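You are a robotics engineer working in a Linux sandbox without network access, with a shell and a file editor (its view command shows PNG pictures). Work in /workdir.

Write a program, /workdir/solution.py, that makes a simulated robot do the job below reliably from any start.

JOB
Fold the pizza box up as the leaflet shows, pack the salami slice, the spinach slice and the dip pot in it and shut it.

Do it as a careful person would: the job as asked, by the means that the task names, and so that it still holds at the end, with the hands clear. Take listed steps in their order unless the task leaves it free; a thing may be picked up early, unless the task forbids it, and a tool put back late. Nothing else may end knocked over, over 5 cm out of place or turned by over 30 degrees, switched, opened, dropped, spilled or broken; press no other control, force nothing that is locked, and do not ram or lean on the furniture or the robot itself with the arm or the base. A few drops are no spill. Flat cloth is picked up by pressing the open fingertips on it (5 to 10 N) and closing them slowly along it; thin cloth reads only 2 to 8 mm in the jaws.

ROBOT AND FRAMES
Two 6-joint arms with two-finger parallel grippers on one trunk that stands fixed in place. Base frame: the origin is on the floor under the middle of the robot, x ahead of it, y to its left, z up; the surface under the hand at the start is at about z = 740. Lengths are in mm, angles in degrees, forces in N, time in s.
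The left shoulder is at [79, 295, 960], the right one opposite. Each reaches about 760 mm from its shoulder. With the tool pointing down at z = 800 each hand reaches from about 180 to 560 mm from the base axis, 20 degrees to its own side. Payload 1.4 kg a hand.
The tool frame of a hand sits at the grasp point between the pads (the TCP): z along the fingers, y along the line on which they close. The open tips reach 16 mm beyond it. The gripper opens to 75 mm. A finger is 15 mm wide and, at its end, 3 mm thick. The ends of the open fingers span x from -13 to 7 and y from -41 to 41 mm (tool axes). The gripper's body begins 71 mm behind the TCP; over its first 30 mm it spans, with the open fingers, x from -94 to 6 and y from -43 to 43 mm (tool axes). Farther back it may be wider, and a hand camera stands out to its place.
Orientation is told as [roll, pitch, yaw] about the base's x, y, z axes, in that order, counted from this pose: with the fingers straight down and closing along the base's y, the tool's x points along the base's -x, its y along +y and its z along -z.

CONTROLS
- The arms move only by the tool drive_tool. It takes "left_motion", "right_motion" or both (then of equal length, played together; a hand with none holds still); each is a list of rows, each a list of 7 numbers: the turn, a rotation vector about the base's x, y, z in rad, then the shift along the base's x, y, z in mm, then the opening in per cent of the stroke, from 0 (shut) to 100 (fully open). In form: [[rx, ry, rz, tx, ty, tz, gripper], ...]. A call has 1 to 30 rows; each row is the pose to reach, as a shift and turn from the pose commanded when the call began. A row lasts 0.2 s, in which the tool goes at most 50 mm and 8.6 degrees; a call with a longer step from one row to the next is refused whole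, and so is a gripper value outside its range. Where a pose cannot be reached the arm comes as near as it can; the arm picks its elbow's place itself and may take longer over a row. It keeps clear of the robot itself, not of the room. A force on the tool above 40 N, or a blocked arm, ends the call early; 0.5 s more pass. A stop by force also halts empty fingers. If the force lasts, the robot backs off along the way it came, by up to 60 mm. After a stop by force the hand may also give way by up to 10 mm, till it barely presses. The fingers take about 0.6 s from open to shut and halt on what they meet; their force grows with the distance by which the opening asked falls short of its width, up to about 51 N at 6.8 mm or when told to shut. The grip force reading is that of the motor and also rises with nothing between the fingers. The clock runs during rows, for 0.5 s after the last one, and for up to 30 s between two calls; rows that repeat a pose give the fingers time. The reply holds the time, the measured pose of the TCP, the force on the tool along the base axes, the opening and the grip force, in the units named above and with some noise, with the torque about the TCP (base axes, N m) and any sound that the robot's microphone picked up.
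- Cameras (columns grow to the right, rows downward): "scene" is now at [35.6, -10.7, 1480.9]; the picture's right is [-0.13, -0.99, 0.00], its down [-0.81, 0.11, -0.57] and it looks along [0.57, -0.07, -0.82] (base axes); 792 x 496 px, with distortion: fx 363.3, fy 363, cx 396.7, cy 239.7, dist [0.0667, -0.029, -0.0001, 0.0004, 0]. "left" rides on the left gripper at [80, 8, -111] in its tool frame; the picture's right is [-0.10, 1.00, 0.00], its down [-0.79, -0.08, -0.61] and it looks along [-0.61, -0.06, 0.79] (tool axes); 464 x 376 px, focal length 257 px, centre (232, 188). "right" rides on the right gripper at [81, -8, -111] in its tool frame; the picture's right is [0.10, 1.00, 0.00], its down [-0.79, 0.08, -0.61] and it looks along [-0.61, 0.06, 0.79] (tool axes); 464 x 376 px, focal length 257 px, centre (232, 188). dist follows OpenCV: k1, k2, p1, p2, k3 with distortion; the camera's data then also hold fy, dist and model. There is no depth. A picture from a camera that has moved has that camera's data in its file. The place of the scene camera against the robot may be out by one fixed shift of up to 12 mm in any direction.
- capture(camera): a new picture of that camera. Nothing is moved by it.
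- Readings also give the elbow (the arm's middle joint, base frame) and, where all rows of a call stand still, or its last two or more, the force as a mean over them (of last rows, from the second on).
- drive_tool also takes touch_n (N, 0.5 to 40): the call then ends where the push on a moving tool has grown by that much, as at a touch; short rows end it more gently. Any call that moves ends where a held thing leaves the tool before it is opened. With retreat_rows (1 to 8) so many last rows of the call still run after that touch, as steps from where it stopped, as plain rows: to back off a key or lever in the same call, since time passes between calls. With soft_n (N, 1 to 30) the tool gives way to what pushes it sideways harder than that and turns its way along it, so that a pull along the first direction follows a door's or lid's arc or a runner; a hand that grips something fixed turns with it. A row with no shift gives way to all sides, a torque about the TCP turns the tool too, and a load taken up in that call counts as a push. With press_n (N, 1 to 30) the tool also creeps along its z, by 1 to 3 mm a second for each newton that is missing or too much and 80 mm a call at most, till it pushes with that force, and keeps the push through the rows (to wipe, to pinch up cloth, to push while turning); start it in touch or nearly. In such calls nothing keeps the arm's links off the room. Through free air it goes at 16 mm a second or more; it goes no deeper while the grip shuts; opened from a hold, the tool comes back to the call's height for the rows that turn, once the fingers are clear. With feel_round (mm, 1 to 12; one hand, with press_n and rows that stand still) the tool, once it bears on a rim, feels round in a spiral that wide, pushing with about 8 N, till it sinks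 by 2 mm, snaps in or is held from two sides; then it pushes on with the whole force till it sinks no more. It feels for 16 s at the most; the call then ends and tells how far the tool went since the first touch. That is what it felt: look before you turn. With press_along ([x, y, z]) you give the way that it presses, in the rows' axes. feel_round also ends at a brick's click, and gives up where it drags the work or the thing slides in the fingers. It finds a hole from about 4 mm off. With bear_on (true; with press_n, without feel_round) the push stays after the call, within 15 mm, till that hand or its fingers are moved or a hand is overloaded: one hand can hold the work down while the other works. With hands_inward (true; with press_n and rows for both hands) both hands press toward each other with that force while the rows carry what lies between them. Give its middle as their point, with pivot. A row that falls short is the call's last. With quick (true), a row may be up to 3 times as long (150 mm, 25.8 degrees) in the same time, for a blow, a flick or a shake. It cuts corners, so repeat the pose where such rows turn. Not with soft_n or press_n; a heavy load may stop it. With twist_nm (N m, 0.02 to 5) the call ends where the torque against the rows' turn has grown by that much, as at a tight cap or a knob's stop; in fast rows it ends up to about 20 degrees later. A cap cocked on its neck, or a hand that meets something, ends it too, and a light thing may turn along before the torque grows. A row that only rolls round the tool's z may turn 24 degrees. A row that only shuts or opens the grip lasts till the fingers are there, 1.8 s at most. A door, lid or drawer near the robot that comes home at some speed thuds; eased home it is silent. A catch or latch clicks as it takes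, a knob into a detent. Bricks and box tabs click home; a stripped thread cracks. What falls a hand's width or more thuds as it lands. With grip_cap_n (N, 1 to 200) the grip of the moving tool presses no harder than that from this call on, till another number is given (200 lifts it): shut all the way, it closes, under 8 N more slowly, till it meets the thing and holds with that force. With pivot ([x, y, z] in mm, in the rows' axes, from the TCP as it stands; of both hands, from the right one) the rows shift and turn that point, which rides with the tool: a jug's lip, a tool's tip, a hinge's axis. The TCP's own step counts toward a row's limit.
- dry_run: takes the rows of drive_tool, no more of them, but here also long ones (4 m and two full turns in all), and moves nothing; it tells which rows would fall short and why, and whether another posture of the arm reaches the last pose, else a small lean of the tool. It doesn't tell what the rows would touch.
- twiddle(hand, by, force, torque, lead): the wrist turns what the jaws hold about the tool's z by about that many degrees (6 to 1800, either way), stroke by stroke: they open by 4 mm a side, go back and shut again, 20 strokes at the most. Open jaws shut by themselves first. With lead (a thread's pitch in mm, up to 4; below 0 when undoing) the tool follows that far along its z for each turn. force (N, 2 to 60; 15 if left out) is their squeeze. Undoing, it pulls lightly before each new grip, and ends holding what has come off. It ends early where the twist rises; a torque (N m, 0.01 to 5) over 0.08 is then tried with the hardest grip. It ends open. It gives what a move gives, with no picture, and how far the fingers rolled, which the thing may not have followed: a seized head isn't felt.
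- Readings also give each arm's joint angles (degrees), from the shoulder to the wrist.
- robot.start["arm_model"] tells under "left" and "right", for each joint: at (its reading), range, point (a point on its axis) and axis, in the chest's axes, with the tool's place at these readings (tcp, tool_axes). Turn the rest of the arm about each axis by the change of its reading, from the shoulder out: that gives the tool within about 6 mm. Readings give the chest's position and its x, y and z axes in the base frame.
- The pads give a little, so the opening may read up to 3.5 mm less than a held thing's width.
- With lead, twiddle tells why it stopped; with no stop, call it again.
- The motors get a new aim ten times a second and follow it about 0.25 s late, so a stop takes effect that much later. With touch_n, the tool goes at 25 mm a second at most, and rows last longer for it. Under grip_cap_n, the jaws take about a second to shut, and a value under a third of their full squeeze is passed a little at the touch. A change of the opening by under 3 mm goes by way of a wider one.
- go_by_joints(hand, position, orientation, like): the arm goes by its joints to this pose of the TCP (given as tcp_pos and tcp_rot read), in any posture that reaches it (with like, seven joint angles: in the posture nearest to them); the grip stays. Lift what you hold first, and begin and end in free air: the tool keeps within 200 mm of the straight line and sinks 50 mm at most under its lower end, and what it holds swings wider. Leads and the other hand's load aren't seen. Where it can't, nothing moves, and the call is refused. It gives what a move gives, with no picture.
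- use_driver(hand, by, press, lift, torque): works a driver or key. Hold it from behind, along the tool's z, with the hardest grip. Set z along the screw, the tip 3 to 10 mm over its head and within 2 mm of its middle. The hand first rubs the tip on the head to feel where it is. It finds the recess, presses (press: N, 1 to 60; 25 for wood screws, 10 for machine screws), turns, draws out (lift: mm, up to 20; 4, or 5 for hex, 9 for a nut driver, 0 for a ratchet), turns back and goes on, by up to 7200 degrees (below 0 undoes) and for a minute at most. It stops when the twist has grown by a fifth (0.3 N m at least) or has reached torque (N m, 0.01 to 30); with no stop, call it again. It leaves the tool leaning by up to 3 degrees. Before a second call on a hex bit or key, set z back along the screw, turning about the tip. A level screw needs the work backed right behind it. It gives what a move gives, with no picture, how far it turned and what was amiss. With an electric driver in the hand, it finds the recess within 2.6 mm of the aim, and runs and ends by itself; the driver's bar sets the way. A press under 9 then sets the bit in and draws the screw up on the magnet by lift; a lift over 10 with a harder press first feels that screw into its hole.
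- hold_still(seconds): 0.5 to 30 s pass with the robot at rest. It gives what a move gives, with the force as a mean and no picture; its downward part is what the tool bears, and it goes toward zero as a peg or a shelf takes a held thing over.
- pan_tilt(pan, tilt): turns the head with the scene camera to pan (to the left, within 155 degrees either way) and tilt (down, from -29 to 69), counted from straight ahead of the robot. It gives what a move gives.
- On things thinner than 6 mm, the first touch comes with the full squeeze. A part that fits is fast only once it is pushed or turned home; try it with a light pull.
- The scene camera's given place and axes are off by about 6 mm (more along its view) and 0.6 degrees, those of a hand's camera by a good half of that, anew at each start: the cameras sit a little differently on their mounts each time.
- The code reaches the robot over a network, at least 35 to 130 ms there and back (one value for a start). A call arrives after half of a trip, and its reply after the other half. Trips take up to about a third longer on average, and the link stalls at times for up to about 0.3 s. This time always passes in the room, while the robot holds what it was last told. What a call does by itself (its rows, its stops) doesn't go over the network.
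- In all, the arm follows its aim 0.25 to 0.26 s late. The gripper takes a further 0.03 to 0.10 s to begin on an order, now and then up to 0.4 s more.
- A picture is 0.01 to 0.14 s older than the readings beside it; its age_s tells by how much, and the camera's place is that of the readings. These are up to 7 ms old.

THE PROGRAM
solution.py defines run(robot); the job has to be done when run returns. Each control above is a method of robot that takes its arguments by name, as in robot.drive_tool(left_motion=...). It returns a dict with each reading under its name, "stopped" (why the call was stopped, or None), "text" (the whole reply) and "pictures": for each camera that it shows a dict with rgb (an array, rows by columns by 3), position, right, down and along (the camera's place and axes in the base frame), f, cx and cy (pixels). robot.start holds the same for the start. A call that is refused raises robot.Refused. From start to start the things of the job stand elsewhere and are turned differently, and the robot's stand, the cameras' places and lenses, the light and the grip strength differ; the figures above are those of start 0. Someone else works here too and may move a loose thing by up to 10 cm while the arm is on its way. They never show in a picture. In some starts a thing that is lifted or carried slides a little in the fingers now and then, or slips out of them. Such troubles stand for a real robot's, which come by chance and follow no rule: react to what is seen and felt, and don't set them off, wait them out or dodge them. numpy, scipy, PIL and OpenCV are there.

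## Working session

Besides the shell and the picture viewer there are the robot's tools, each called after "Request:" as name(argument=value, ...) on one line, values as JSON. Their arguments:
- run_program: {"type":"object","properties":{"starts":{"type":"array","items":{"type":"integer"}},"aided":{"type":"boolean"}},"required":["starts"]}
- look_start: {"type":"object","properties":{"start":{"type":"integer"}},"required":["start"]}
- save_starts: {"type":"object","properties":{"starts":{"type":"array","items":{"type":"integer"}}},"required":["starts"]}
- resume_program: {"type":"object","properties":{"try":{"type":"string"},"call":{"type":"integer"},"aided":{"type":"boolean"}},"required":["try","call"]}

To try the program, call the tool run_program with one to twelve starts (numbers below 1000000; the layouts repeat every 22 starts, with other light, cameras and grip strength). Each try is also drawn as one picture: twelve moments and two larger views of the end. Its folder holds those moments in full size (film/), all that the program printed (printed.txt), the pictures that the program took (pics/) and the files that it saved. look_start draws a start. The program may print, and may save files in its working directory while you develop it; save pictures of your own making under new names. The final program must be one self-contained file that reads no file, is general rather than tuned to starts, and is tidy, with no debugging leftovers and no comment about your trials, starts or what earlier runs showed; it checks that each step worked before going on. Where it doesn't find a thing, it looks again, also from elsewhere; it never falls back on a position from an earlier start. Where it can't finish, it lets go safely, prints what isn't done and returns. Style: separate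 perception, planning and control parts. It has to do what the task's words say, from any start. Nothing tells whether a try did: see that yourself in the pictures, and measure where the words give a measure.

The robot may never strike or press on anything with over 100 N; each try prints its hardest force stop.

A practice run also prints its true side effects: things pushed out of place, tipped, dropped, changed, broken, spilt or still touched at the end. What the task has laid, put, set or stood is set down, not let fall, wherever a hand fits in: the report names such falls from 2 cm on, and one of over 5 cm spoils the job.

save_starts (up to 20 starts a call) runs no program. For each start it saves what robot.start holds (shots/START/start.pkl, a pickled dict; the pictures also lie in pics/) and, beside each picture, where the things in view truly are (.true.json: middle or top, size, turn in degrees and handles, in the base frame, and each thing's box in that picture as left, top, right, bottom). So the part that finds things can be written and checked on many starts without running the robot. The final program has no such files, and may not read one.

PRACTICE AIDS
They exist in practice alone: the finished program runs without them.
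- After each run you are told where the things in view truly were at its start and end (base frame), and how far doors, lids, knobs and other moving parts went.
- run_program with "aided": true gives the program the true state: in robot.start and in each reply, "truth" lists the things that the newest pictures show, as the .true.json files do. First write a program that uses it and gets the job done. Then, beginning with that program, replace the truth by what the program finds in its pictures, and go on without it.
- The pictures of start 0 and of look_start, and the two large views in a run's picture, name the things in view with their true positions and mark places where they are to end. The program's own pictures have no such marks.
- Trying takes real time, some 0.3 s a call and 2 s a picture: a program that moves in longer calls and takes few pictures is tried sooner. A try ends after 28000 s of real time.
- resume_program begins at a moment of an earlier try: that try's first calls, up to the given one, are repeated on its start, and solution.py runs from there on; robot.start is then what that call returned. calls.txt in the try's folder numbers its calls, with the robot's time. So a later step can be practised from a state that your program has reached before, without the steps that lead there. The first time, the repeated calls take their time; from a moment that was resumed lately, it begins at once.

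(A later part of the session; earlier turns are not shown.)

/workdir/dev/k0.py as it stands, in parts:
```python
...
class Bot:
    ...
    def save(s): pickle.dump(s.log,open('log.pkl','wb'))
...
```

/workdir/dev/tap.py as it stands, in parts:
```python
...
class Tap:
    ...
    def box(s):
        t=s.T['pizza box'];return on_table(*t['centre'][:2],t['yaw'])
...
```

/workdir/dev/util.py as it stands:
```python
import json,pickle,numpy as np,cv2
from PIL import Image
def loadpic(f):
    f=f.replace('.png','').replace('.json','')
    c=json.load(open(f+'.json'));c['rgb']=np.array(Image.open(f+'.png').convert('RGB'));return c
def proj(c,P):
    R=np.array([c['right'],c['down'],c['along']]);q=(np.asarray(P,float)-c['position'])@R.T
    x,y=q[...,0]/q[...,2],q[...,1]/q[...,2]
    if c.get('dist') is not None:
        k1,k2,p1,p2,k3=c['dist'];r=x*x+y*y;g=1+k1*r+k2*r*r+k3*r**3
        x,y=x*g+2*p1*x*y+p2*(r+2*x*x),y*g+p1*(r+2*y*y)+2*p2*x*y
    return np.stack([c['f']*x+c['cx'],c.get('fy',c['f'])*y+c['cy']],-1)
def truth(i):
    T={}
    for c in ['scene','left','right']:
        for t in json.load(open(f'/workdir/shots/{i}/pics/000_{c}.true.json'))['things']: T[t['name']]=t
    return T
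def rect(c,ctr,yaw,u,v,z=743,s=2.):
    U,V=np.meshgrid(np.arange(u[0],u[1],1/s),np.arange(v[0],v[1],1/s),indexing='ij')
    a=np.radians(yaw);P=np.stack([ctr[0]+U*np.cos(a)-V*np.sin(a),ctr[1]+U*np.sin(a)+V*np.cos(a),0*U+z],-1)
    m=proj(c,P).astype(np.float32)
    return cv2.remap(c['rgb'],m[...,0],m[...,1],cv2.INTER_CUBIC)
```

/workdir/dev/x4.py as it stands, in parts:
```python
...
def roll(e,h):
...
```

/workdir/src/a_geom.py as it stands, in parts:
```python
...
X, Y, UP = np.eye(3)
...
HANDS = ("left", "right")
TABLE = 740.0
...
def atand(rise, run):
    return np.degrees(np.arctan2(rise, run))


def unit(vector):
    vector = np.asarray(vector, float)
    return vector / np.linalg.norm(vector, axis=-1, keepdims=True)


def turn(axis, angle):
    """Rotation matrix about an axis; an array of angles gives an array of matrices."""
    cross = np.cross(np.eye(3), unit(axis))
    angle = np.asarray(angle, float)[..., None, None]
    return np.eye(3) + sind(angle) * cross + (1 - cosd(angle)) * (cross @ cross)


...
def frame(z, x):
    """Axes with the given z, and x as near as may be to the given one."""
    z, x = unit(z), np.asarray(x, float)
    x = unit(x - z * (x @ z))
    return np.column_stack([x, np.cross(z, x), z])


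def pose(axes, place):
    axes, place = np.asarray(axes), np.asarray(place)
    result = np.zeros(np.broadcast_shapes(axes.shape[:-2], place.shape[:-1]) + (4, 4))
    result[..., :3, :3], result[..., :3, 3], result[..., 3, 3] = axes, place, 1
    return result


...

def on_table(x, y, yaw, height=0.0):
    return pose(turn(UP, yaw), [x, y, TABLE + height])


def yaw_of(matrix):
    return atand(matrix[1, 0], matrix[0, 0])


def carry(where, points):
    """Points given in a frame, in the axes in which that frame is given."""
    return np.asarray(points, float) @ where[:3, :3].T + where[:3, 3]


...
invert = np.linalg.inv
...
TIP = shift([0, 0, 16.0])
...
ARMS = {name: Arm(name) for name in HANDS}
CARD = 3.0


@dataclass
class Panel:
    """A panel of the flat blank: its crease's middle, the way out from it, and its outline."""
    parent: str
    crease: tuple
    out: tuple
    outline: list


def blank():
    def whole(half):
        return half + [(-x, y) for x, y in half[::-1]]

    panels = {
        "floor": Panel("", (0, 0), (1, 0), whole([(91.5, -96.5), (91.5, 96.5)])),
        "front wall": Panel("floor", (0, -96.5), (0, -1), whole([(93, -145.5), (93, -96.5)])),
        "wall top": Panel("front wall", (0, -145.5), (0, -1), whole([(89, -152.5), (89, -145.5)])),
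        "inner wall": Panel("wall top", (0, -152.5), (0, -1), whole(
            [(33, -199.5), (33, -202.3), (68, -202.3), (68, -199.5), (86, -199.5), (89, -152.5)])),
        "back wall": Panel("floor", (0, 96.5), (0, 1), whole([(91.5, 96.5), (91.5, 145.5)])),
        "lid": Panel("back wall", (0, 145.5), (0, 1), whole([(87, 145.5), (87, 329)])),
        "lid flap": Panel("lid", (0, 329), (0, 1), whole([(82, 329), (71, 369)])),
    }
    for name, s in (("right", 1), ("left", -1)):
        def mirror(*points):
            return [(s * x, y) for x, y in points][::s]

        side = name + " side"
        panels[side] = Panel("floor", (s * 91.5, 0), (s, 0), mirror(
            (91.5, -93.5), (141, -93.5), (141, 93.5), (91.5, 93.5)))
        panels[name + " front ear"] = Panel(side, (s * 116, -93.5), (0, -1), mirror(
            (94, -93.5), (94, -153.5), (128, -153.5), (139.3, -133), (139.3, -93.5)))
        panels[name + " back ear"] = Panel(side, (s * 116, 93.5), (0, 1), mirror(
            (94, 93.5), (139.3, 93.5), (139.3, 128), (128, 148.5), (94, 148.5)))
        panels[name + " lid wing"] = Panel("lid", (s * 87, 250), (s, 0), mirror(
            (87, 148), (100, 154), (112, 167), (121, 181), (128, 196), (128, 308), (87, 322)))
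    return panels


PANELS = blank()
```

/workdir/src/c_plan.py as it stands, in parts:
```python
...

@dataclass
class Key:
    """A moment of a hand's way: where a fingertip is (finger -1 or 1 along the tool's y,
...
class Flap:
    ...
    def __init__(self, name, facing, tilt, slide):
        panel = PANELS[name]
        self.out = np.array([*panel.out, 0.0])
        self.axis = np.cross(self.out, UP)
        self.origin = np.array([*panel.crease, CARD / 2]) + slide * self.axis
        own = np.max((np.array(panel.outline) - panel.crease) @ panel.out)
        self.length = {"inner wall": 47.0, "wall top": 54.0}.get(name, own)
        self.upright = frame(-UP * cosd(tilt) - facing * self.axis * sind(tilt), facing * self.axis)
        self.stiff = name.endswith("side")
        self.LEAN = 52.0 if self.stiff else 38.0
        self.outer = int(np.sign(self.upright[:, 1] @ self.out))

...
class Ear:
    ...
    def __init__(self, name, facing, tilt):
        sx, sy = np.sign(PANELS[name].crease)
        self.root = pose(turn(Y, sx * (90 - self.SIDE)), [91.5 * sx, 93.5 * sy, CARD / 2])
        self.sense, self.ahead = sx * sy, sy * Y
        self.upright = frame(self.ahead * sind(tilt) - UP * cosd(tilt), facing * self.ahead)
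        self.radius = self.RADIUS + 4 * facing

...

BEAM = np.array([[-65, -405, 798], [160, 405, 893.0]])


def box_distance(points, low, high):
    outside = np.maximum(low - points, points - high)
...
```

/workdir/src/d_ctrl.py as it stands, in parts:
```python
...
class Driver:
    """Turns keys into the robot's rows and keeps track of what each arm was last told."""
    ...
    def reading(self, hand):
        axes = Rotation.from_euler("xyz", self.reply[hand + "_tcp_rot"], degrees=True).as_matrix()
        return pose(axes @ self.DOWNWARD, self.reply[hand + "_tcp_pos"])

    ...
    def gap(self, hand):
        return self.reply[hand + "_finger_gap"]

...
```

View /tmp/a.png

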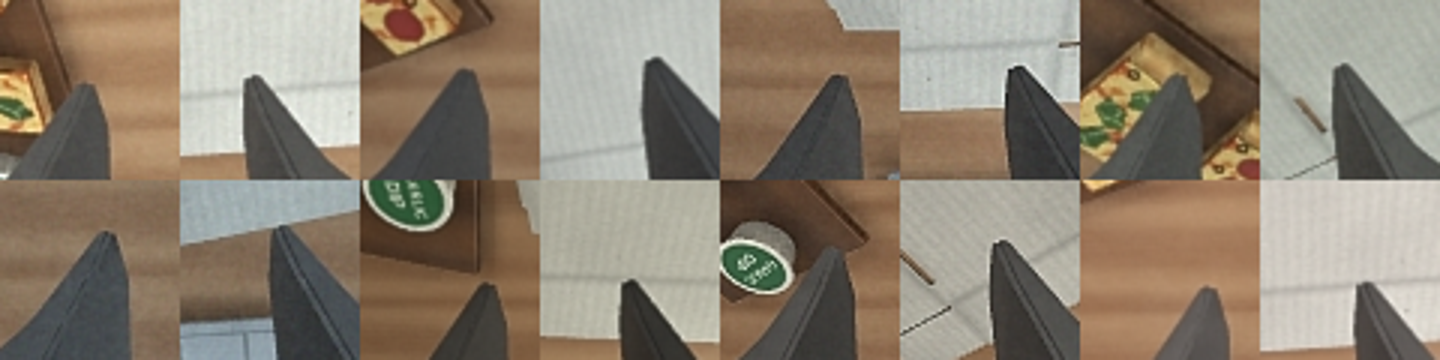

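```bash
cd /workdir; python3 - <<'E'
p='src/a_geom.py';s=open(p).read()
a=s.index("@dataclass\nclass Panel")
s=s[:a]+'''class Panel:
    """A convex panel of the flat blank: its crease's middle, the way out from it, and its outline."""

    def __init__(self, parent, crease, out, outline):
        self.parent = parent
        self.crease, self.out = np.array([*crease, CARD / 2]), np.array([*out, 0.0])
        self.axis = np.cross(self.out, UP)
        self.corners = np.array([(x, y, CARD / 2) for x, y in outline])
        self.length = ((self.corners - self.crease) @ self.out).max()
        edges = np.roll(self.corners, -1, 0) - self.corners
        self.middles = self.corners + edges / 2
        self.normals = np.vstack([unit(np.cross(edges, UP)), UP, -UP])
        self.levels = np.r_[(self.normals[:-2] * self.corners).sum(1), CARD, 0]
        self.cut = np.zeros(len(self.levels), bool)
        counts = (np.linalg.norm(edges, axis=1) / 4).astype(int)
        edge = np.repeat(np.arange(len(edges)), counts)
        shares = np.concatenate([(np.arange(count) + 0.5) / count for count in counts])
        self.rim, self.rim_way = self.corners[edge] + shares[:, None] * edges[edge], unit(edges[edge])

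    def outside(self, points):
        """About how far points lie outside the panel."""
        return (points @ self.normals.T - self.levels).max(-1)

    def meet(self, eye, rays):
        """How far along each ray it meets the panel, and whether it meets a brown cut edge there."""
        speeds = self.normals @ rays.T + 1e-9
        depths = (self.levels - self.normals @ eye)[:, None] / speeds
        entries = np.where(speeds < 0, depths, -np.inf)
        entry = entries.max(0)
        hit = (entry > 0) & (entry < np.where(speeds > 0, depths, np.inf).min(0))
        return np.where(hit, entry, np.inf), self.cut[entries.argmax(0)]


def blank():
    def whole(*half):
        return [*half, *((-x, y) for x, y in half[::-1])]

    panels = {
        "floor": Panel("", (0, 0), (1, 0), whole((91.5, -96.5), (91.5, 96.5))),
        "front wall": Panel("floor", (0, -96.5), (0, -1), whole((93, -145.5), (93, -96.5))),
        "wall top": Panel("front wall", (0, -145.5), (0, -1), whole((89, -152.5), (89, -145.5))),
        "inner wall": Panel("wall top", (0, -152.5), (0, -1), whole((86, -199.5), (89, -152.5))),
        "back wall": Panel("floor", (0, 96.5), (0, 1), whole((91.5, 96.5), (91.5, 145.5))),
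        "lid": Panel("back wall", (0, 145.5), (0, 1), whole((87, 145.5), (87, 329))),
        "lid flap": Panel("lid", (0, 329), (0, 1), whole((82, 329), (71, 369))),
    }
    for name, s in (("right", 1), ("left", -1)):
        def mirror(*points):
            return [(s * x, y) for x, y in points][::s]

        side = name + " side"
        panels[side] = Panel("floor", (s * 91.5, 0), (s, 0), mirror(
            (91.5, -93.5), (141, -93.5), (141, 93.5), (91.5, 93.5)))
        panels[name + " front ear"] = Panel(side, (s * 116, -93.5), (0, -1), mirror(
            (94, -93.5), (94, -153.5), (128, -153.5), (139.3, -133), (139.3, -93.5)))
        panels[name + " back ear"] = Panel(side, (s * 116, 93.5), (0, 1), mirror(
            (94, 93.5), (139.3, 93.5), (139.3, 128), (128, 148.5), (94, 148.5)))
        panels[name + " lid wing"] = Panel("lid", (s * 87, 250), (s, 0), mirror(
            (87, 148), (100, 154), (112, 167), (121, 181), (128, 196), (128, 308), (87, 322)))
        panels[name + " tab"] = Panel("inner wall", (s * 50, -199.5), (0, -1), mirror(
            (33, -199.5), (33, -202.3), (68, -202.3), (68, -199.5)))
    for name, panel in panels.items():
        joined = [other for key, other in panels.items() if other.parent == name or key == panel.parent]
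        beyond = panel.middles + 0.4 * panel.normals[:-2]
        panel.cut[:-2] = np.min([other.outside(beyond) for other in joined], 0) > 0
    return panels


PANELS = blank()


@dataclass
class Box:
    """Where the box lies and how far each crease is folded."""
    where: np.ndarray
    angles: dict = field(default_factory=lambda: dict.fromkeys(PANELS, 0.0))

    def folded(self, angles):
        return Box(self.where, {**self.angles, **angles})

    def frames(self):
        """For each panel, the move from its place in the flat blank to its place in the box frame."""
        frames = {"": np.eye(4)}
        for name, panel in PANELS.items():
            frames[name] = frames[panel.parent]
            if self.angles[name]:
                frames[name] = frames[name] @ about(panel.crease, turn(panel.axis, self.angles[name]))
        del frames[""]
        return frames

    def cloud(self):
        """Points on the rims of all panels, in the box frame."""
        return np.vstack([carry(move, PANELS[name].rim[::3]) for name, move in self.frames().items()])

    def meet(self, eye, rays, names=PANELS):
        """How far along each ray (box frame) it meets the box, and whether it shows a white face there."""
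        frames = self.frames()
        nearest, white = np.full(len(rays), np.inf), np.zeros(len(rays), bool)
        for name in names:
            depth, cut = PANELS[name].meet(carry(invert(frames[name]), eye), rays @ frames[name][:3, :3])
            white, nearest = np.where(depth < nearest, ~cut, white), np.minimum(depth, nearest)
        return nearest, white
'''
s=s.replace('''def on_table(''','''def about(point, axes):
    """A turn about a point."""
    return pose(axes, point - axes @ point)


def on_table(''')
s=s.replace('''    return pose(turn(UP, yaw), [x, y, TABLE + height])''','''    return pose(turn(UP, yaw), np.stack(np.broadcast_arrays(x, y, TABLE + height), -1))''')
s=s.replace('''    return atand(matrix[1, 0], matrix[0, 0])''','''    return atand(matrix[..., 1, 0], matrix[..., 0, 0])''')
s=s.replace('''    return np.asarray(points, float) @ where[:3, :3].T + where[:3, 3]
''','''    place = where[..., :3, 3]
    return np.asarray(points, float) @ np.swapaxes(where[..., :3, :3], -1, -2) + (
        place if where.ndim == 2 else place[..., None, :])


def grid(*ranges):
    return np.stack(np.meshgrid(*ranges, indexing="ij"), -1).reshape(-1, len(ranges)).astype(float)
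''')
open(p,'w').write(s)
p='src/c_plan.py';s=open(p).read()
a=s.index("        self.out = np.array([*panel.out");b=s.index("        self.upright = frame(-UP")
s=s[:a]+'''        self.name, self.out, self.axis, self.length = name, panel.out, panel.axis, panel.length
        self.origin = panel.crease + slide * self.axis
'''+s[b:]
s=s.replace("np.sign(PANELS[name].crease)","np.sign(PANELS[name].crease[:2])")
s=s.replace("BEAM = np.array([[-65, -405, 798], [160, 405, 893.0]])\n\n\n","")
open(p,'w').write(s)
p='src/a_geom.py';s=open(p).read()
s=s.replace("CARD = 3.0\n","BEAM = np.array([[-65, -405, 798], [160, 405, 893.0]])\nCARD = 3.0\n");open(p,'w').write(s)
E
cat > src/b_see.py <<'E'


# =====================================================================================
# Perception
# =====================================================================================

class View:
    """A hand camera's picture and that camera's pose (x right, y down, z ahead)."""

    def __init__(self, picture, camera):
        self.camera, self.focus = camera, picture["f"]
        self.centre = np.array([picture["cx"], picture["cy"]]) - 0.5
        rgb = cv2.GaussianBlur(np.asarray(picture["rgb"], np.float32), (0, 0), 0.6)
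        grey = np.median(rgb[-32:-4, 150:-150], axis=(0, 1)) * [1, 1, 0.96]
        self.rgb = (rgb * grey.mean() / grey / 185).astype(np.float32)
        red, _, blue = np.moveaxis(self.rgb, -1, 0)
        self.white = np.clip((blue / (red + 0.01) - 0.72) / 0.16, 0, 1) * np.clip((blue - 0.36) / 0.16, 0, 1)
        self.paleness = (blue - 0.45 * red) / 0.4
        self.free = np.ones(red.shape, np.float32)

    def project(self, points, where=np.eye(4)):
        """Pixels of points given in the frame `where`; far outside the picture if behind the camera."""
        local = carry(invert(self.camera) @ where, points)
        return self.centre + self.focus * local[..., :2] / np.maximum(local[..., 2:], 1)

    def rays(self, pixels, where=np.eye(4)):
        """The camera's place and the rays through pixels, in the frame `where`."""
        camera, flat = invert(where) @ self.camera, (pixels - self.centre) / self.focus
        return camera[:3, 3], flat @ camera[:3, :2].T + camera[:3, 2]

    def land(self, pixels, height):
        """Where the rays through pixels meet a level plane."""
        eye, rays = self.rays(pixels)
        return eye + rays * (height - eye[2]) / np.minimum(rays[..., 2:], -0.01)

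    @staticmethod
    def read(image, pixels):
        shape, pixels = pixels.shape[:-1], np.clip(pixels, -9, 9999).astype(np.float32)
        pixels = pixels.reshape(-1, shape[-1], 2)
        return cv2.remap(image, pixels, None, cv2.INTER_LINEAR).reshape(shape + image.shape[2:])

    def shows(self, pixels):
        return self.read(self.free, pixels) > 0.99

    def hide(self, points):
        """Leaves out the part of the picture that a convex thing covers."""
        points = points[carry(invert(self.camera), points)[:, 2] > 15]
        if len(points) > 2:
            hull = cv2.convexHull(self.project(points).astype(np.int32))
            cv2.fillConvexPoly(self.free, hull, 0)
            cv2.polylines(self.free, [hull], True, 0, 6)

    def hide_balls(self, middles, radii):
        for middle, radius in zip(middles, radii):
            self.hide(middle + (radius + 4) * unit(grid(*[[-1, -0.3, 0.3, 1]] * 3)))

    def hide_hand(self, tip, gap):
        finger = np.array([(x, y, z) for x, z, back in ((6, 0, 3), (-6, 0, 3), (6, -72, 25), (-80, -82, 25))
                           for y in (0, back)], float)
        for side in (-1, 1):
            self.hide(carry(tip, (finger + gap / 2 * Y) * [1, side, 1]))
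        self.hide(carry(tip, grid([-94, 8], [-gap / 2 - 45, gap / 2 + 45], [-66, -140])))


def find_fingertips(views, expected):
    """Pixels of the two open fingertips, which stay dark while the background changes from view to view."""
    zoom, span = 4, 30
    brightest, found = np.max([view.rgb[..., 0] for view in views], 0), []
    for middle in expected:
        pixels = middle + grid(*[np.arange(-span, span, 1 / zoom)] * 2)[:, ::-1].reshape(2 * span * zoom, -1, 2)
        patch = View.read(brightest, pixels)
        finger = np.percentile(patch, 10)
        around = cv2.dilate(cv2.blur(patch, (9, 9)), np.ones((31, 31)))
        dark = (patch < (finger + around) / 2) & (patch < 0.75) | (around < 1.5 * finger)
        _, labels, sizes, _ = cv2.connectedComponentsWithStats(dark.astype(np.uint8))
        if len(sizes) < 2:
            return None
        blob = pixels[labels == 1 + sizes[1:, cv2.CC_STAT_AREA].argmax()]
        found.append(blob[:50 * zoom ** 2].mean(0))
    return np.array(found)


class Outline:
    """The points at which a view should show a white face of the box ending, with probes to either side."""

    def __init__(self, view, box, reach):
        frames = box.frames()
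        eye, _ = view.rays(view.centre, box.where)
        self.panel = np.repeat(np.arange(len(PANELS)), [2 * len(panel.rim) for panel in PANELS.values()])
        self.flat = np.vstack([panel.rim + s * CARD / 2 * UP for panel in PANELS.values() for s in (1, -1)])
        ways = np.vstack([panel.rim_way @ frames[name][:3, :3].T for name, panel in PANELS.items() for _ in (1, -1)])
        points = self.points(box)
        across = unit(np.cross(ways, points - eye))
        seen = [box.meet(eye, points + step * across - eye) for step in (reach, 0.25, -0.25, -reach)]
        whites = np.array([white for _, white in seen])
        keep = (whites[0] == whites[1]) & (whites[1] != whites[2]) & (whites[2] == whites[3])
        nearest = np.minimum(seen[1][0], seen[2][0])
        keep &= np.abs(nearest - 1) < 0.03
        keep &= np.abs((ways * unit(points - eye)).sum(1)) < 0.93
        self.inward = (across * np.where(whites[0], 1, -1)[:, None])[keep]
        self.panel, self.flat, self.ways = self.panel[keep], self.flat[keep], ways[keep]

    def points(self, box):
        moves = np.array(list(box.frames().values()))[self.panel]
        return (moves[:, :3, :3] @ self.flat[..., None])[..., 0] + moves[:, :3, 3]

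    def match(self, view, box, span):
        """For each point: whether it shows, whether an edge is found within `span` pixels, where, and its normal."""
        points = self.points(box)
        pixels = view.project(points, box.where)
        normals = unit((view.project(points + self.ways, box.where) - pixels)[:, ::-1] * [1, -1] + 1e-9)
        normals *= np.sign(((view.project(points + self.inward, box.where) - pixels) * normals).sum(1))[:, None]
        steps = np.arange(-span - 3, span + 3.1, 0.5)
        lines = pixels[:, None] + steps[:, None] * normals[:, None]
        pale, white, shown = view.read(view.paleness, lines), view.read(view.white, lines), view.shows(lines)
        rise = pale[:, 8:-4] - pale[:, 4:-8]
        likely = rise * white[:, 12:] * (1.2 - np.minimum(white[:, 3:-9], white[:, :-12])) * shown[:, 12:] * shown[:, :-12]
        likely *= 1 - 0.4 * (steps[6:-6] / span) ** 2
        rows, best = np.arange(len(points)), np.clip(likely.argmax(1), 2, rise.shape[1] - 3)
        best += np.argmax([rise[rows, best + k] for k in (-1, 0, 1)], 0) - 1
        before, peak, after = (rise[rows, best + k] for k in (-1, 0, 1))
        offset = steps[6:-6][best] + np.clip(0.25 * (after - before) / np.maximum(2 * peak - before - after, 1e-4), -0.5, 0.5)
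        shows = shown[:, len(steps) // 2 - 6] & shown[:, len(steps) // 2 + 6]
        return shows, shows & (likely.max(1) > 0.08), pixels + offset[:, None] * normals, normals


def search_place(views, box, span, swing):
    """The box shifted by up to `span` and turned by up to `swing` to where its outline fits best."""
    step = max(span / 18, 3.0)
    shifts = np.arange(-span, span + 0.1, step)
    moves = grid(shifts, shifts, np.arange(-swing, swing + 0.1, step / 2.5))
    places = box.where @ on_table(*moves.T, -TABLE)
    scores = -2 * ((moves / [span, span, swing]) ** 2).sum(1)
    for view in views:
        outline = Outline(view, box, step)
        points, inward = outline.points(box)[::int(step / 2)], step * outline.inward[::int(step / 2)]
        for part in np.array_split(np.arange(len(places)), 1 + len(places) // 2000):
            inside, outside = (view.project(points + s * inward, places[part]) for s in (1, -1))
            contrast = view.read(view.white, inside) - view.read(view.white, outside)
            scores[part] += ((contrast - 0.3) * view.shows(inside) * view.shows(outside)).sum(1)
    return replace(box, where=places[scores.argmax()])


def search_angle(view, box, name, angles):
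    """The angle of one crease at which the box looks most like the picture."""
    moving = [name]
    for other, panel in PANELS.items():
        moving += [other] * (panel.parent in moving)
    boxes = [box.folded({name: angle}) for angle in angles]
    swept = np.vstack([carry(each.frames()[other], PANELS[other].rim) for each in boxes[::3] for other in moving])
    area = np.zeros_like(view.free)
    cv2.fillConvexPoly(area, cv2.convexHull(np.clip(view.project(swept, box.where), -999, 1999).astype(np.int32)), 1)
    rows, columns = (index[::3] for index in np.nonzero(area * view.free))
    eye, rays = view.rays(np.column_stack([columns, rows]), box.where)
    behind, still = box.meet(eye, rays, [other for other in PANELS if other not in moving])
    votes, scores = 2 * view.white[rows, columns] - 1.2, []
    for each in boxes:
        depth, white = each.meet(eye, rays, moving)
        scores.append(votes @ np.where(depth < behind, white, still) - abs(each.angles[name] - box.angles[name]) / 5)
    return boxes[int(np.argmax(scores))]


def fit_outline(view, model, spreads, spans):
    """Fits a model to the edges in a view. `model` turns parameters, which scatter about zero by
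    `spreads`, into a camera pose and a box. Gives the parameters, how sharply the picture
    tells them, and for each panel how many outline points should show and how many fit."""
    values = np.zeros(len(spreads))
    for span in spans:
        view.camera, box = model(values)
        outline = Outline(view, box, 1.6)
        shows, found, edges, normals = outline.match(view, box, span)

        def misses(trial):
            view.camera, shape = model(trial)
            return ((view.project(outline.points(shape), shape.where) - edges) * normals).sum(1) * found

        slopes = np.column_stack([misses(values + 0.05 * way) for way in np.eye(len(values))])
        slopes = (slopes - misses(values)[:, None]) / 0.05
        for scale in np.geomspace(span, max(span / 6, 0.6), 6):
            miss = misses(values)
            weights = 0.4 / (1 + (miss / scale) ** 2) ** 2 / max(1, scale / 2)
            sharpness = slopes.T @ (weights[:, None] * slopes)
            values -= np.linalg.solve(sharpness + np.diag(spreads ** -2.0), slopes.T @ (weights * miss) + values / spreads ** 2)
    fits = found & (np.abs(misses(values)) < 1.6)
    counts = {name: (int(shows[outline.panel == k].sum()), int(fits[outline.panel == k].sum())) for k, name in enumerate(PANELS)}
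    return values, sharpness, counts
E
sed -i 's|src/a_geom.py src/c_plan.py|src/a_geom.py src/b_see.py src/c_plan.py|' dev/mk
cat > dev/lib.py <<'E'
import sys,glob,pickle,time;sys.path.insert(0,'/workdir/dev')
from util import loadpic,truth,Image
for f in sorted(glob.glob('/workdir/src/*.py')): exec(compile(open(f).read(),f,'exec'))
np.set_printoptions(suppress=True,linewidth=200,precision=2)
def campose(c): return pose(np.array([c['right'],c['down'],c['along']]).T,c['position'])
def rundir(n,s=None): return glob.glob(f'/workdir/runs/{n:03d}_start{"*" if s is None else s}')[0]
def shots(R,off=0):
    """(hand, picture, log entry, driver) for each hand picture of a run"""
    L=pickle.load(open(R+'/log.pkl','rb'));out=[];k=0
    for f in sorted(glob.glob(R+'/pics/*_left.png')+glob.glob(R+'/pics/*_right.png')):
        h=f[:-4].split('_')[-1];c=loadpic(f);c['file']=f
        for j in range(k,len(L)):
            d=Driver.__new__(Driver);d.reply=L[j]['o']
            if np.linalg.norm(carry(invert(d.reading(h)),c['position'])-[80.5,8*ARMS[h].side,-111])<1.5: out.append((h,c,L[min(j+1,len(L)-1)],d));k=j;break
    return out
def overlay(view,box,span=3,zoom=1):
    im=np.clip(view.rgb*185*(.55+.45*view.free[...,None]),0,255).astype(np.uint8);im=cv2.resize(im,None,fx=zoom,fy=zoom,interpolation=cv2.INTER_CUBIC)
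    o=Outline(view,box,1.6);s,f,e,n=o.match(view,box,span);p=view.project(o.points(box),box.where);good=f&(abs(((p-e)*n).sum(1))<1.6)
    for q,g in zip(p[s],good[s]): cv2.circle(im,tuple(((q+.5)*zoom*4-2).astype(int).tolist()),4,(0,200,0) if g else (255,0,0),-1,shift=2)
    return im
def sheet(ims,cols,scale=1):
    ims=[cv2.resize(i,None,fx=scale,fy=scale,interpolation=cv2.INTER_AREA) for i in ims];ims+=[ims[0]*0]*(-len(ims)%cols)
    Image.fromarray(np.vstack([np.hstack(ims[k:k+cols]) for k in range(0,len(ims),cols)])).save('/tmp/a.png')
def truebox(T):
    b=T['pizza box'];return Box(on_table(*b['centre'][:2],b['yaw'])).folded({n:T[n]['now'] for n in PANELS if n in T})
E
cat > /tmp/s.py <<'E'
from lib import *
P={h:[] for h in HANDS}
for i in range(11):
    S=shots(rundir(50,i))
    for h in HANDS:
        V=[(View(c,invert(d.reading(h)@TIP)@campose(c)),d.gap(h)) for hh,c,e,d in S if hh==h];v=V[1][0]
        if i==0: print(len(V),v.camera.round(4),[g for _,g in V])
        px=find_fingertips([x for x,_ in V],v.project(np.array([[4,-38.5,-4],[4,38.5,-4]])))
        eye,r=v.rays(px);p=eye+r*(4-eye[0])/r[:,:1];P[h].append(p[:,1:].ravel())
for h in HANDS: print(np.array(P[h]).T,np.mean(P[h],0))
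E
cd dev; PYTHONPATH=. python3 /tmp/s.py
```

```text
Traceback (most recent call last):
  File "/tmp/s.py", line 1, in <module>
    from lib import *
  File "/workdir/dev/lib.py", line 2, in <module>
    from util import loadpic,truth,Image
  File "/workdir/dev/util.py", line 1, in <module>
    import json,pickle,numpy as np,cv2
ModuleNotFoundError: No module named 'cv2'
```

```bash
cd /workdir; ls; wc -l src/*.py dev/*.py; cat src/a_geom.py
```

```text
dev
pics
runs
shots
solution.py
src
start0
  307 src/a_geom.py
  186 src/b_see.py
  231 src/c_plan.py
   81 src/d_ctrl.py
   23 dev/cal0.py
   36 dev/col0.py
   24 dev/e1.py
   18 dev/e2.py
   15 dev/e3.py
   15 dev/e4.py
   32 dev/e5.py
   11 dev/e6.py
   27 dev/e7.py
    9 dev/e8.py
   52 dev/fit0.py
   99 dev/k0.py
   39 dev/k1.py
   58 dev/k2.py
   25 dev/lib.py
   27 dev/mock.py
   19 dev/mont.py
   40 dev/tap.py
   22 dev/util.py
   86 dev/x0.py
    5 dev/x1.py
   22 dev/x2.py
   21 dev/x3.py
   46 dev/x4.py
   13 dev/x5.py
 1589 total
"""Folds a pizza box from its flat blank, packs two slices and a dip pot in it and shuts it.

Parts: geometry and models, perception, planning, control, and the job itself.
Lengths are in mm, angles in degrees, forces in N. Poses are 4 x 4 matrices.
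The box frame lies on the table under the middle of the box's floor:
x to the box's right, y toward the lid, z up.
"""
import itertools
from dataclasses import dataclass, field, replace

import cv2
import numpy as np
from scipy.optimize import least_squares
from scipy.spatial.transform import Rotation

# =====================================================================================
# Geometry and models
# =====================================================================================

X, Y, UP = np.eye(3)
NOWHERE = np.zeros(3)
HANDS = ("left", "right")
TABLE = 740.0


def sind(angle):
    return np.sin(np.radians(angle))


def cosd(angle):
    return np.cos(np.radians(angle))


def atand(rise, run):
    return np.degrees(np.arctan2(rise, run))


def unit(vector):
    vector = np.asarray(vector, float)
    return vector / np.linalg.norm(vector, axis=-1, keepdims=True)


def turn(axis, angle):
    """Rotation matrix about an axis; an array of angles gives an array of matrices."""
    cross = np.cross(np.eye(3), unit(axis))
    angle = np.asarray(angle, float)[..., None, None]
    return np.eye(3) + sind(angle) * cross + (1 - cosd(angle)) * (cross @ cross)


def from_vector(degrees):
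    return Rotation.from_rotvec(degrees, degrees=True).as_matrix()


def to_vector(matrix):
    return Rotation.from_matrix(matrix).as_rotvec(degrees=True)


def frame(z, x):
    """Axes with the given z, and x as near as may be to the given one."""
    z, x = unit(z), np.asarray(x, float)
    x = unit(x - z * (x @ z))
    return np.column_stack([x, np.cross(z, x), z])


def pose(axes, place):
    axes, place = np.asarray(axes), np.asarray(place)
    result = np.zeros(np.broadcast_shapes(axes.shape[:-2], place.shape[:-1]) + (4, 4))
    result[..., :3, :3], result[..., :3, 3], result[..., 3, 3] = axes, place, 1
    return result


def shift(vector):
    return pose(np.eye(3), vector)


def about(point, axes):
    """A turn about a point."""
    return pose(axes, point - axes @ point)


def on_table(x, y, yaw, height=0.0):
    return pose(turn(UP, yaw), np.stack(np.broadcast_arrays(x, y, TABLE + height), -1))


def yaw_of(matrix):
    return atand(matrix[..., 1, 0], matrix[..., 0, 0])


def carry(where, points):
    """Points given in a frame, in the axes in which that frame is given."""
    place = where[..., :3, 3]
    return np.asarray(points, float) @ np.swapaxes(where[..., :3, :3], -1, -2) + (
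        place if where.ndim == 2 else place[..., None, :])


def grid(*ranges):
    return np.stack(np.meshgrid(*ranges, indexing="ij"), -1).reshape(-1, len(ranges)).astype(float)


def apart(first, second):
    """The distance and the angle between two poses."""
    return np.linalg.norm([(second - first)[:3, 3], to_vector(second[:3, :3] @ first[:3, :3].T)], axis=1)


def between(first, second, share):
    spin = to_vector(second[:3, :3] @ first[:3, :3].T)
    return pose(from_vector(share * spin) @ first[:3, :3], (first + share * (second - first))[:3, 3])


invert = np.linalg.inv
STROKE = 75.0
TIP = shift([0, 0, 16.0])


def hand_balls(side):
    """Balls that cover a hand: x, y, z from between the fingertips, radius, share of the gap in y."""
    finger = [(0, 1, -8, 6), (-9, 3, -26, 9), (-4, 6, -50, 11), (-30, 6, -50, 13),
              (-6, 11, -74, 14), (-40, 11, -72, 14), (-78, 11, -76, 15)]
    balls = [(x, s * y, z, r, s / 2) for x, y, z, r in finger for s in (-1, 1)]
    balls += [(x, y, -96, 14, 0) for x in (-84, -44, -5) for y in (-29, 0, 29)]
    balls += [(-44, 0, z, 32, 0) for z in (-128, -160, -192)]
    balls += [(88, 8 * side, -133, 20, 0), (25, 3 * side, -137, 9, 0), (52, 5 * side, -137, 9, 0)]
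    return np.array(balls, float)


class Arm:
    """One arm's kinematics. Poses are those of the point between the fingertips."""

    LOW = np.array([-148, -88, 22, -88, 2, -118.0])
    HIGH = np.array([173, 118, 175, 88, 178, 118.0])
    STIFFNESS = np.radians([80, 80, 80, 10, 10, 10.0]) * 1000
    UPPER, FORE, BEND, WRIST = 264.0, 252.24, 13.76, 74.1
    HAND = np.array([43.9, 0, 182.3])

    def __init__(self, name):
        self.name = name
        self.side = 1.0 if name == "left" else -1.0
        self.base = np.array([60, 300 * self.side, 960.0])
        self.offsets = np.zeros(6)
        self.shape = hand_balls(self.side)
        self.radii = np.r_[self.shape[:, 3], 33, 33, 30, [37] * 9, 50, [38] * 4]

    def chain(self, q):
        """The tip's pose, and a point on each joint's axis and that axis, at joint angles q."""
        q, s = np.asarray(q, float), self.side
        swing = turn(UP, -s * q[..., 0])
        upper, fore, wrist = (swing @ turn(Y, q[..., 1:k].sum(-1)) for k in (2, 3, 4))
        hand = wrist @ turn(X, -s * (q[..., 4] - 90)) @ turn(UP, -s * q[..., 5])
        shoulder = self.base + 20 * swing[..., 0]
        elbow = shoulder + self.UPPER * upper[..., 2]
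        pitch = elbow + fore @ np.array([-60, 0, 245.0])
        yaw = pitch + self.WRIST * wrist[..., 2]
        points = np.stack([self.base + 0 * shoulder, shoulder, elbow, pitch, yaw, yaw], -2)
        axes = np.stack([-s * swing[..., 2], *[swing[..., 1]] * 3, -s * wrist[..., 0], -s * hand[..., 2]], -2)
        return pose(hand, yaw + hand @ self.HAND), points, axes

    def forward(self, q):
        return self.chain(q)[0]

    def joints(self, tip):
        """Joint angles for a tip pose; beyond reach the elbow comes out below its range."""
        s, axes = self.side, tip[..., :3, :3]
        centre = tip[..., :3, 3] - axes @ self.HAND - self.base
        swing = atand(centre[..., 1], centre[..., 0])
        axes = turn(UP, -swing) @ axes
        pitch = atand(axes[..., 0, 2], axes[..., 2, 2]) % 360
        lean = np.degrees(np.arcsin(np.clip(axes[..., 1, 2], -1, 1)))
        axes = turn(X, lean) @ turn(Y, -pitch) @ axes
        roll = atand(axes[..., 1, 0], axes[..., 0, 0])
        out = np.hypot(centre[..., 0], centre[..., 1]) - 20 - self.WRIST * sind(pitch)
        rise = centre[..., 2] - self.WRIST * cosd(pitch)
        stretch = (out ** 2 + rise ** 2 - self.UPPER ** 2 - self.FORE ** 2) / (2 * self.UPPER * self.FORE)
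        bend = np.degrees(np.arccos(np.clip(stretch, -1, 1)))
        lift = atand(out, rise) - atand(self.FORE * sind(bend), self.UPPER + self.FORE * cosd(bend))
        elbow = bend + self.BEND - 40 * np.maximum(stretch - 1, 0)
        return np.stack([-s * swing, lift, elbow, pitch - lift - elbow, 90 + s * lean, -s * roll], -1)

    def slack(self, q):
        """Degrees left to the nearest end of a joint's range."""
        return np.minimum(q - self.LOW, self.HIGH - q).min(-1)

    def aim(self, q, force, point):
        """The angles to ask of the soft joints so that, standing at q, they exert a force at a point."""
        _, points, axes = self.chain(q)
        levers = np.cross(axes, point[..., None, :] - points)
        return q - self.offsets + (levers * force[..., None, :]).sum(-1) / self.STIFFNESS

    def balls(self, q, gap):
        """Middles of the balls (of size self.radii) that cover the hand and the arm."""
        tip, points, axes = self.chain(q)
        local = self.shape[:, :3] + np.asarray(gap, float)[..., None, None] * self.shape[:, 4:] * Y
        hand = local @ np.swapaxes(tip[..., :3, :3], -1, -2) + tip[..., None, :3, 3]
        shoulder, elbow, pitch, yaw = (points[..., k, :] for k in (1, 2, 3, 4))
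        rest = [yaw + self.side * d * axes[..., 4, :] for d in (45, 75, 0)]
        rest += [pitch + d * axes[..., 3, :] for d in (-12, 12)]
        rest += [pitch + t * (elbow - pitch) for t in np.linspace(0.13, 1, 8)]
        rest += [elbow + t * (shoulder - elbow) for t in (0.14, 0.28, 0.41, 0.53)]
        return np.concatenate([hand, np.stack(rest, -2)], -2)


ARMS = {name: Arm(name) for name in HANDS}
BEAM = np.array([[-65, -405, 798], [160, 405, 893.0]])
CARD = 3.0


class Panel:
    """A convex panel of the flat blank: its crease's middle, the way out from it, and its outline."""

    def __init__(self, parent, crease, out, outline):
        self.parent = parent
        self.crease, self.out = np.array([*crease, CARD / 2]), np.array([*out, 0.0])
        self.axis = np.cross(self.out, UP)
        self.corners = np.array([(x, y, CARD / 2) for x, y in outline])
        self.length = ((self.corners - self.crease) @ self.out).max()
        edges = np.roll(self.corners, -1, 0) - self.corners
        self.middles = self.corners + edges / 2
        self.normals = np.vstack([unit(np.cross(edges, UP)), UP, -UP])
        self.levels = np.r_[(self.normals[:-2] * self.corners).sum(1), CARD, 0]
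        self.cut = np.zeros(len(self.levels), bool)
        counts = (np.linalg.norm(edges, axis=1) / 4).astype(int)
        edge = np.repeat(np.arange(len(edges)), counts)
        shares = np.concatenate([(np.arange(count) + 0.5) / count for count in counts])
        self.rim, self.rim_way = self.corners[edge] + shares[:, None] * edges[edge], unit(edges[edge])

    def outside(self, points):
        """About how far points lie outside the panel."""
        return (points @ self.normals.T - self.levels).max(-1)

    def meet(self, eye, rays):
        """How far along each ray it meets the panel, and whether it meets a brown cut edge there."""
        speeds = self.normals @ rays.T + 1e-9
        depths = (self.levels - self.normals @ eye)[:, None] / speeds
        entries = np.where(speeds < 0, depths, -np.inf)
        entry = entries.max(0)
        hit = (entry > 0) & (entry < np.where(speeds > 0, depths, np.inf).min(0))
        return np.where(hit, entry, np.inf), self.cut[entries.argmax(0)]


def blank():
    def whole(*half):
        return [*half, *((-x, y) for x, y in half[::-1])]

    panels = {
        "floor": Panel("", (0, 0), (1, 0), whole((91.5, -96.5), (91.5, 96.5))),
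        "front wall": Panel("floor", (0, -96.5), (0, -1), whole((93, -145.5), (93, -96.5))),
        "wall top": Panel("front wall", (0, -145.5), (0, -1), whole((89, -152.5), (89, -145.5))),
        "inner wall": Panel("wall top", (0, -152.5), (0, -1), whole((86, -199.5), (89, -152.5))),
        "back wall": Panel("floor", (0, 96.5), (0, 1), whole((91.5, 96.5), (91.5, 145.5))),
        "lid": Panel("back wall", (0, 145.5), (0, 1), whole((87, 145.5), (87, 329))),
        "lid flap": Panel("lid", (0, 329), (0, 1), whole((82, 329), (71, 369))),
    }
    for name, s in (("right", 1), ("left", -1)):
        def mirror(*points):
            return [(s * x, y) for x, y in points][::s]

        side = name + " side"
        panels[side] = Panel("floor", (s * 91.5, 0), (s, 0), mirror(
            (91.5, -93.5), (141, -93.5), (141, 93.5), (91.5, 93.5)))
        panels[name + " front ear"] = Panel(side, (s * 116, -93.5), (0, -1), mirror(
            (94, -93.5), (94, -153.5), (128, -153.5), (139.3, -133), (139.3, -93.5)))
        panels[name + " back ear"] = Panel(side, (s * 116, 93.5), (0, 1), mirror(
            (94, 93.5), (139.3, 93.5), (139.3, 128), (128, 148.5), (94, 148.5)))
        panels[name + " lid wing"] = Panel("lid", (s * 87, 250), (s, 0), mirror(
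            (87, 148), (100, 154), (112, 167), (121, 181), (128, 196), (128, 308), (87, 322)))
        panels[name + " tab"] = Panel("inner wall", (s * 50, -199.5), (0, -1), mirror(
            (33, -199.5), (33, -202.3), (68, -202.3), (68, -199.5)))
    for name, panel in panels.items():
        joined = [other for key, other in panels.items() if other.parent == name or key == panel.parent]
        beyond = panel.middles + 0.4 * panel.normals[:-2]
        panel.cut[:-2] = np.min([other.outside(beyond) for other in joined], 0) > 0
    return panels


PANELS = blank()


@dataclass
class Box:
    """Where the box lies and how far each crease is folded."""
    where: np.ndarray
    angles: dict = field(default_factory=lambda: dict.fromkeys(PANELS, 0.0))

    def folded(self, angles):
        return Box(self.where, {**self.angles, **angles})

    def frames(self):
        """For each panel, the move from its place in the flat blank to its place in the box frame."""
        frames = {"": np.eye(4)}
        for name, panel in PANELS.items():
            frames[name] = frames[panel.parent]
            if self.angles[name]:
                frames[name] = frames[name] @ about(panel.crease, turn(panel.axis, self.angles[name]))
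        del frames[""]
        return frames

    def cloud(self):
        """Points on the rims of all panels, in the box frame."""
        return np.vstack([carry(move, PANELS[name].rim[::3]) for name, move in self.frames().items()])

    def meet(self, eye, rays, names=PANELS):
        """How far along each ray (box frame) it meets the box, and whether it shows a white face there."""
        frames = self.frames()
        nearest, white = np.full(len(rays), np.inf), np.zeros(len(rays), bool)
        for name in names:
            depth, cut = PANELS[name].meet(carry(invert(frames[name]), eye), rays @ frames[name][:3, :3])
            white, nearest = np.where(depth < nearest, ~cut, white), np.minimum(depth, nearest)
        return nearest, white
```

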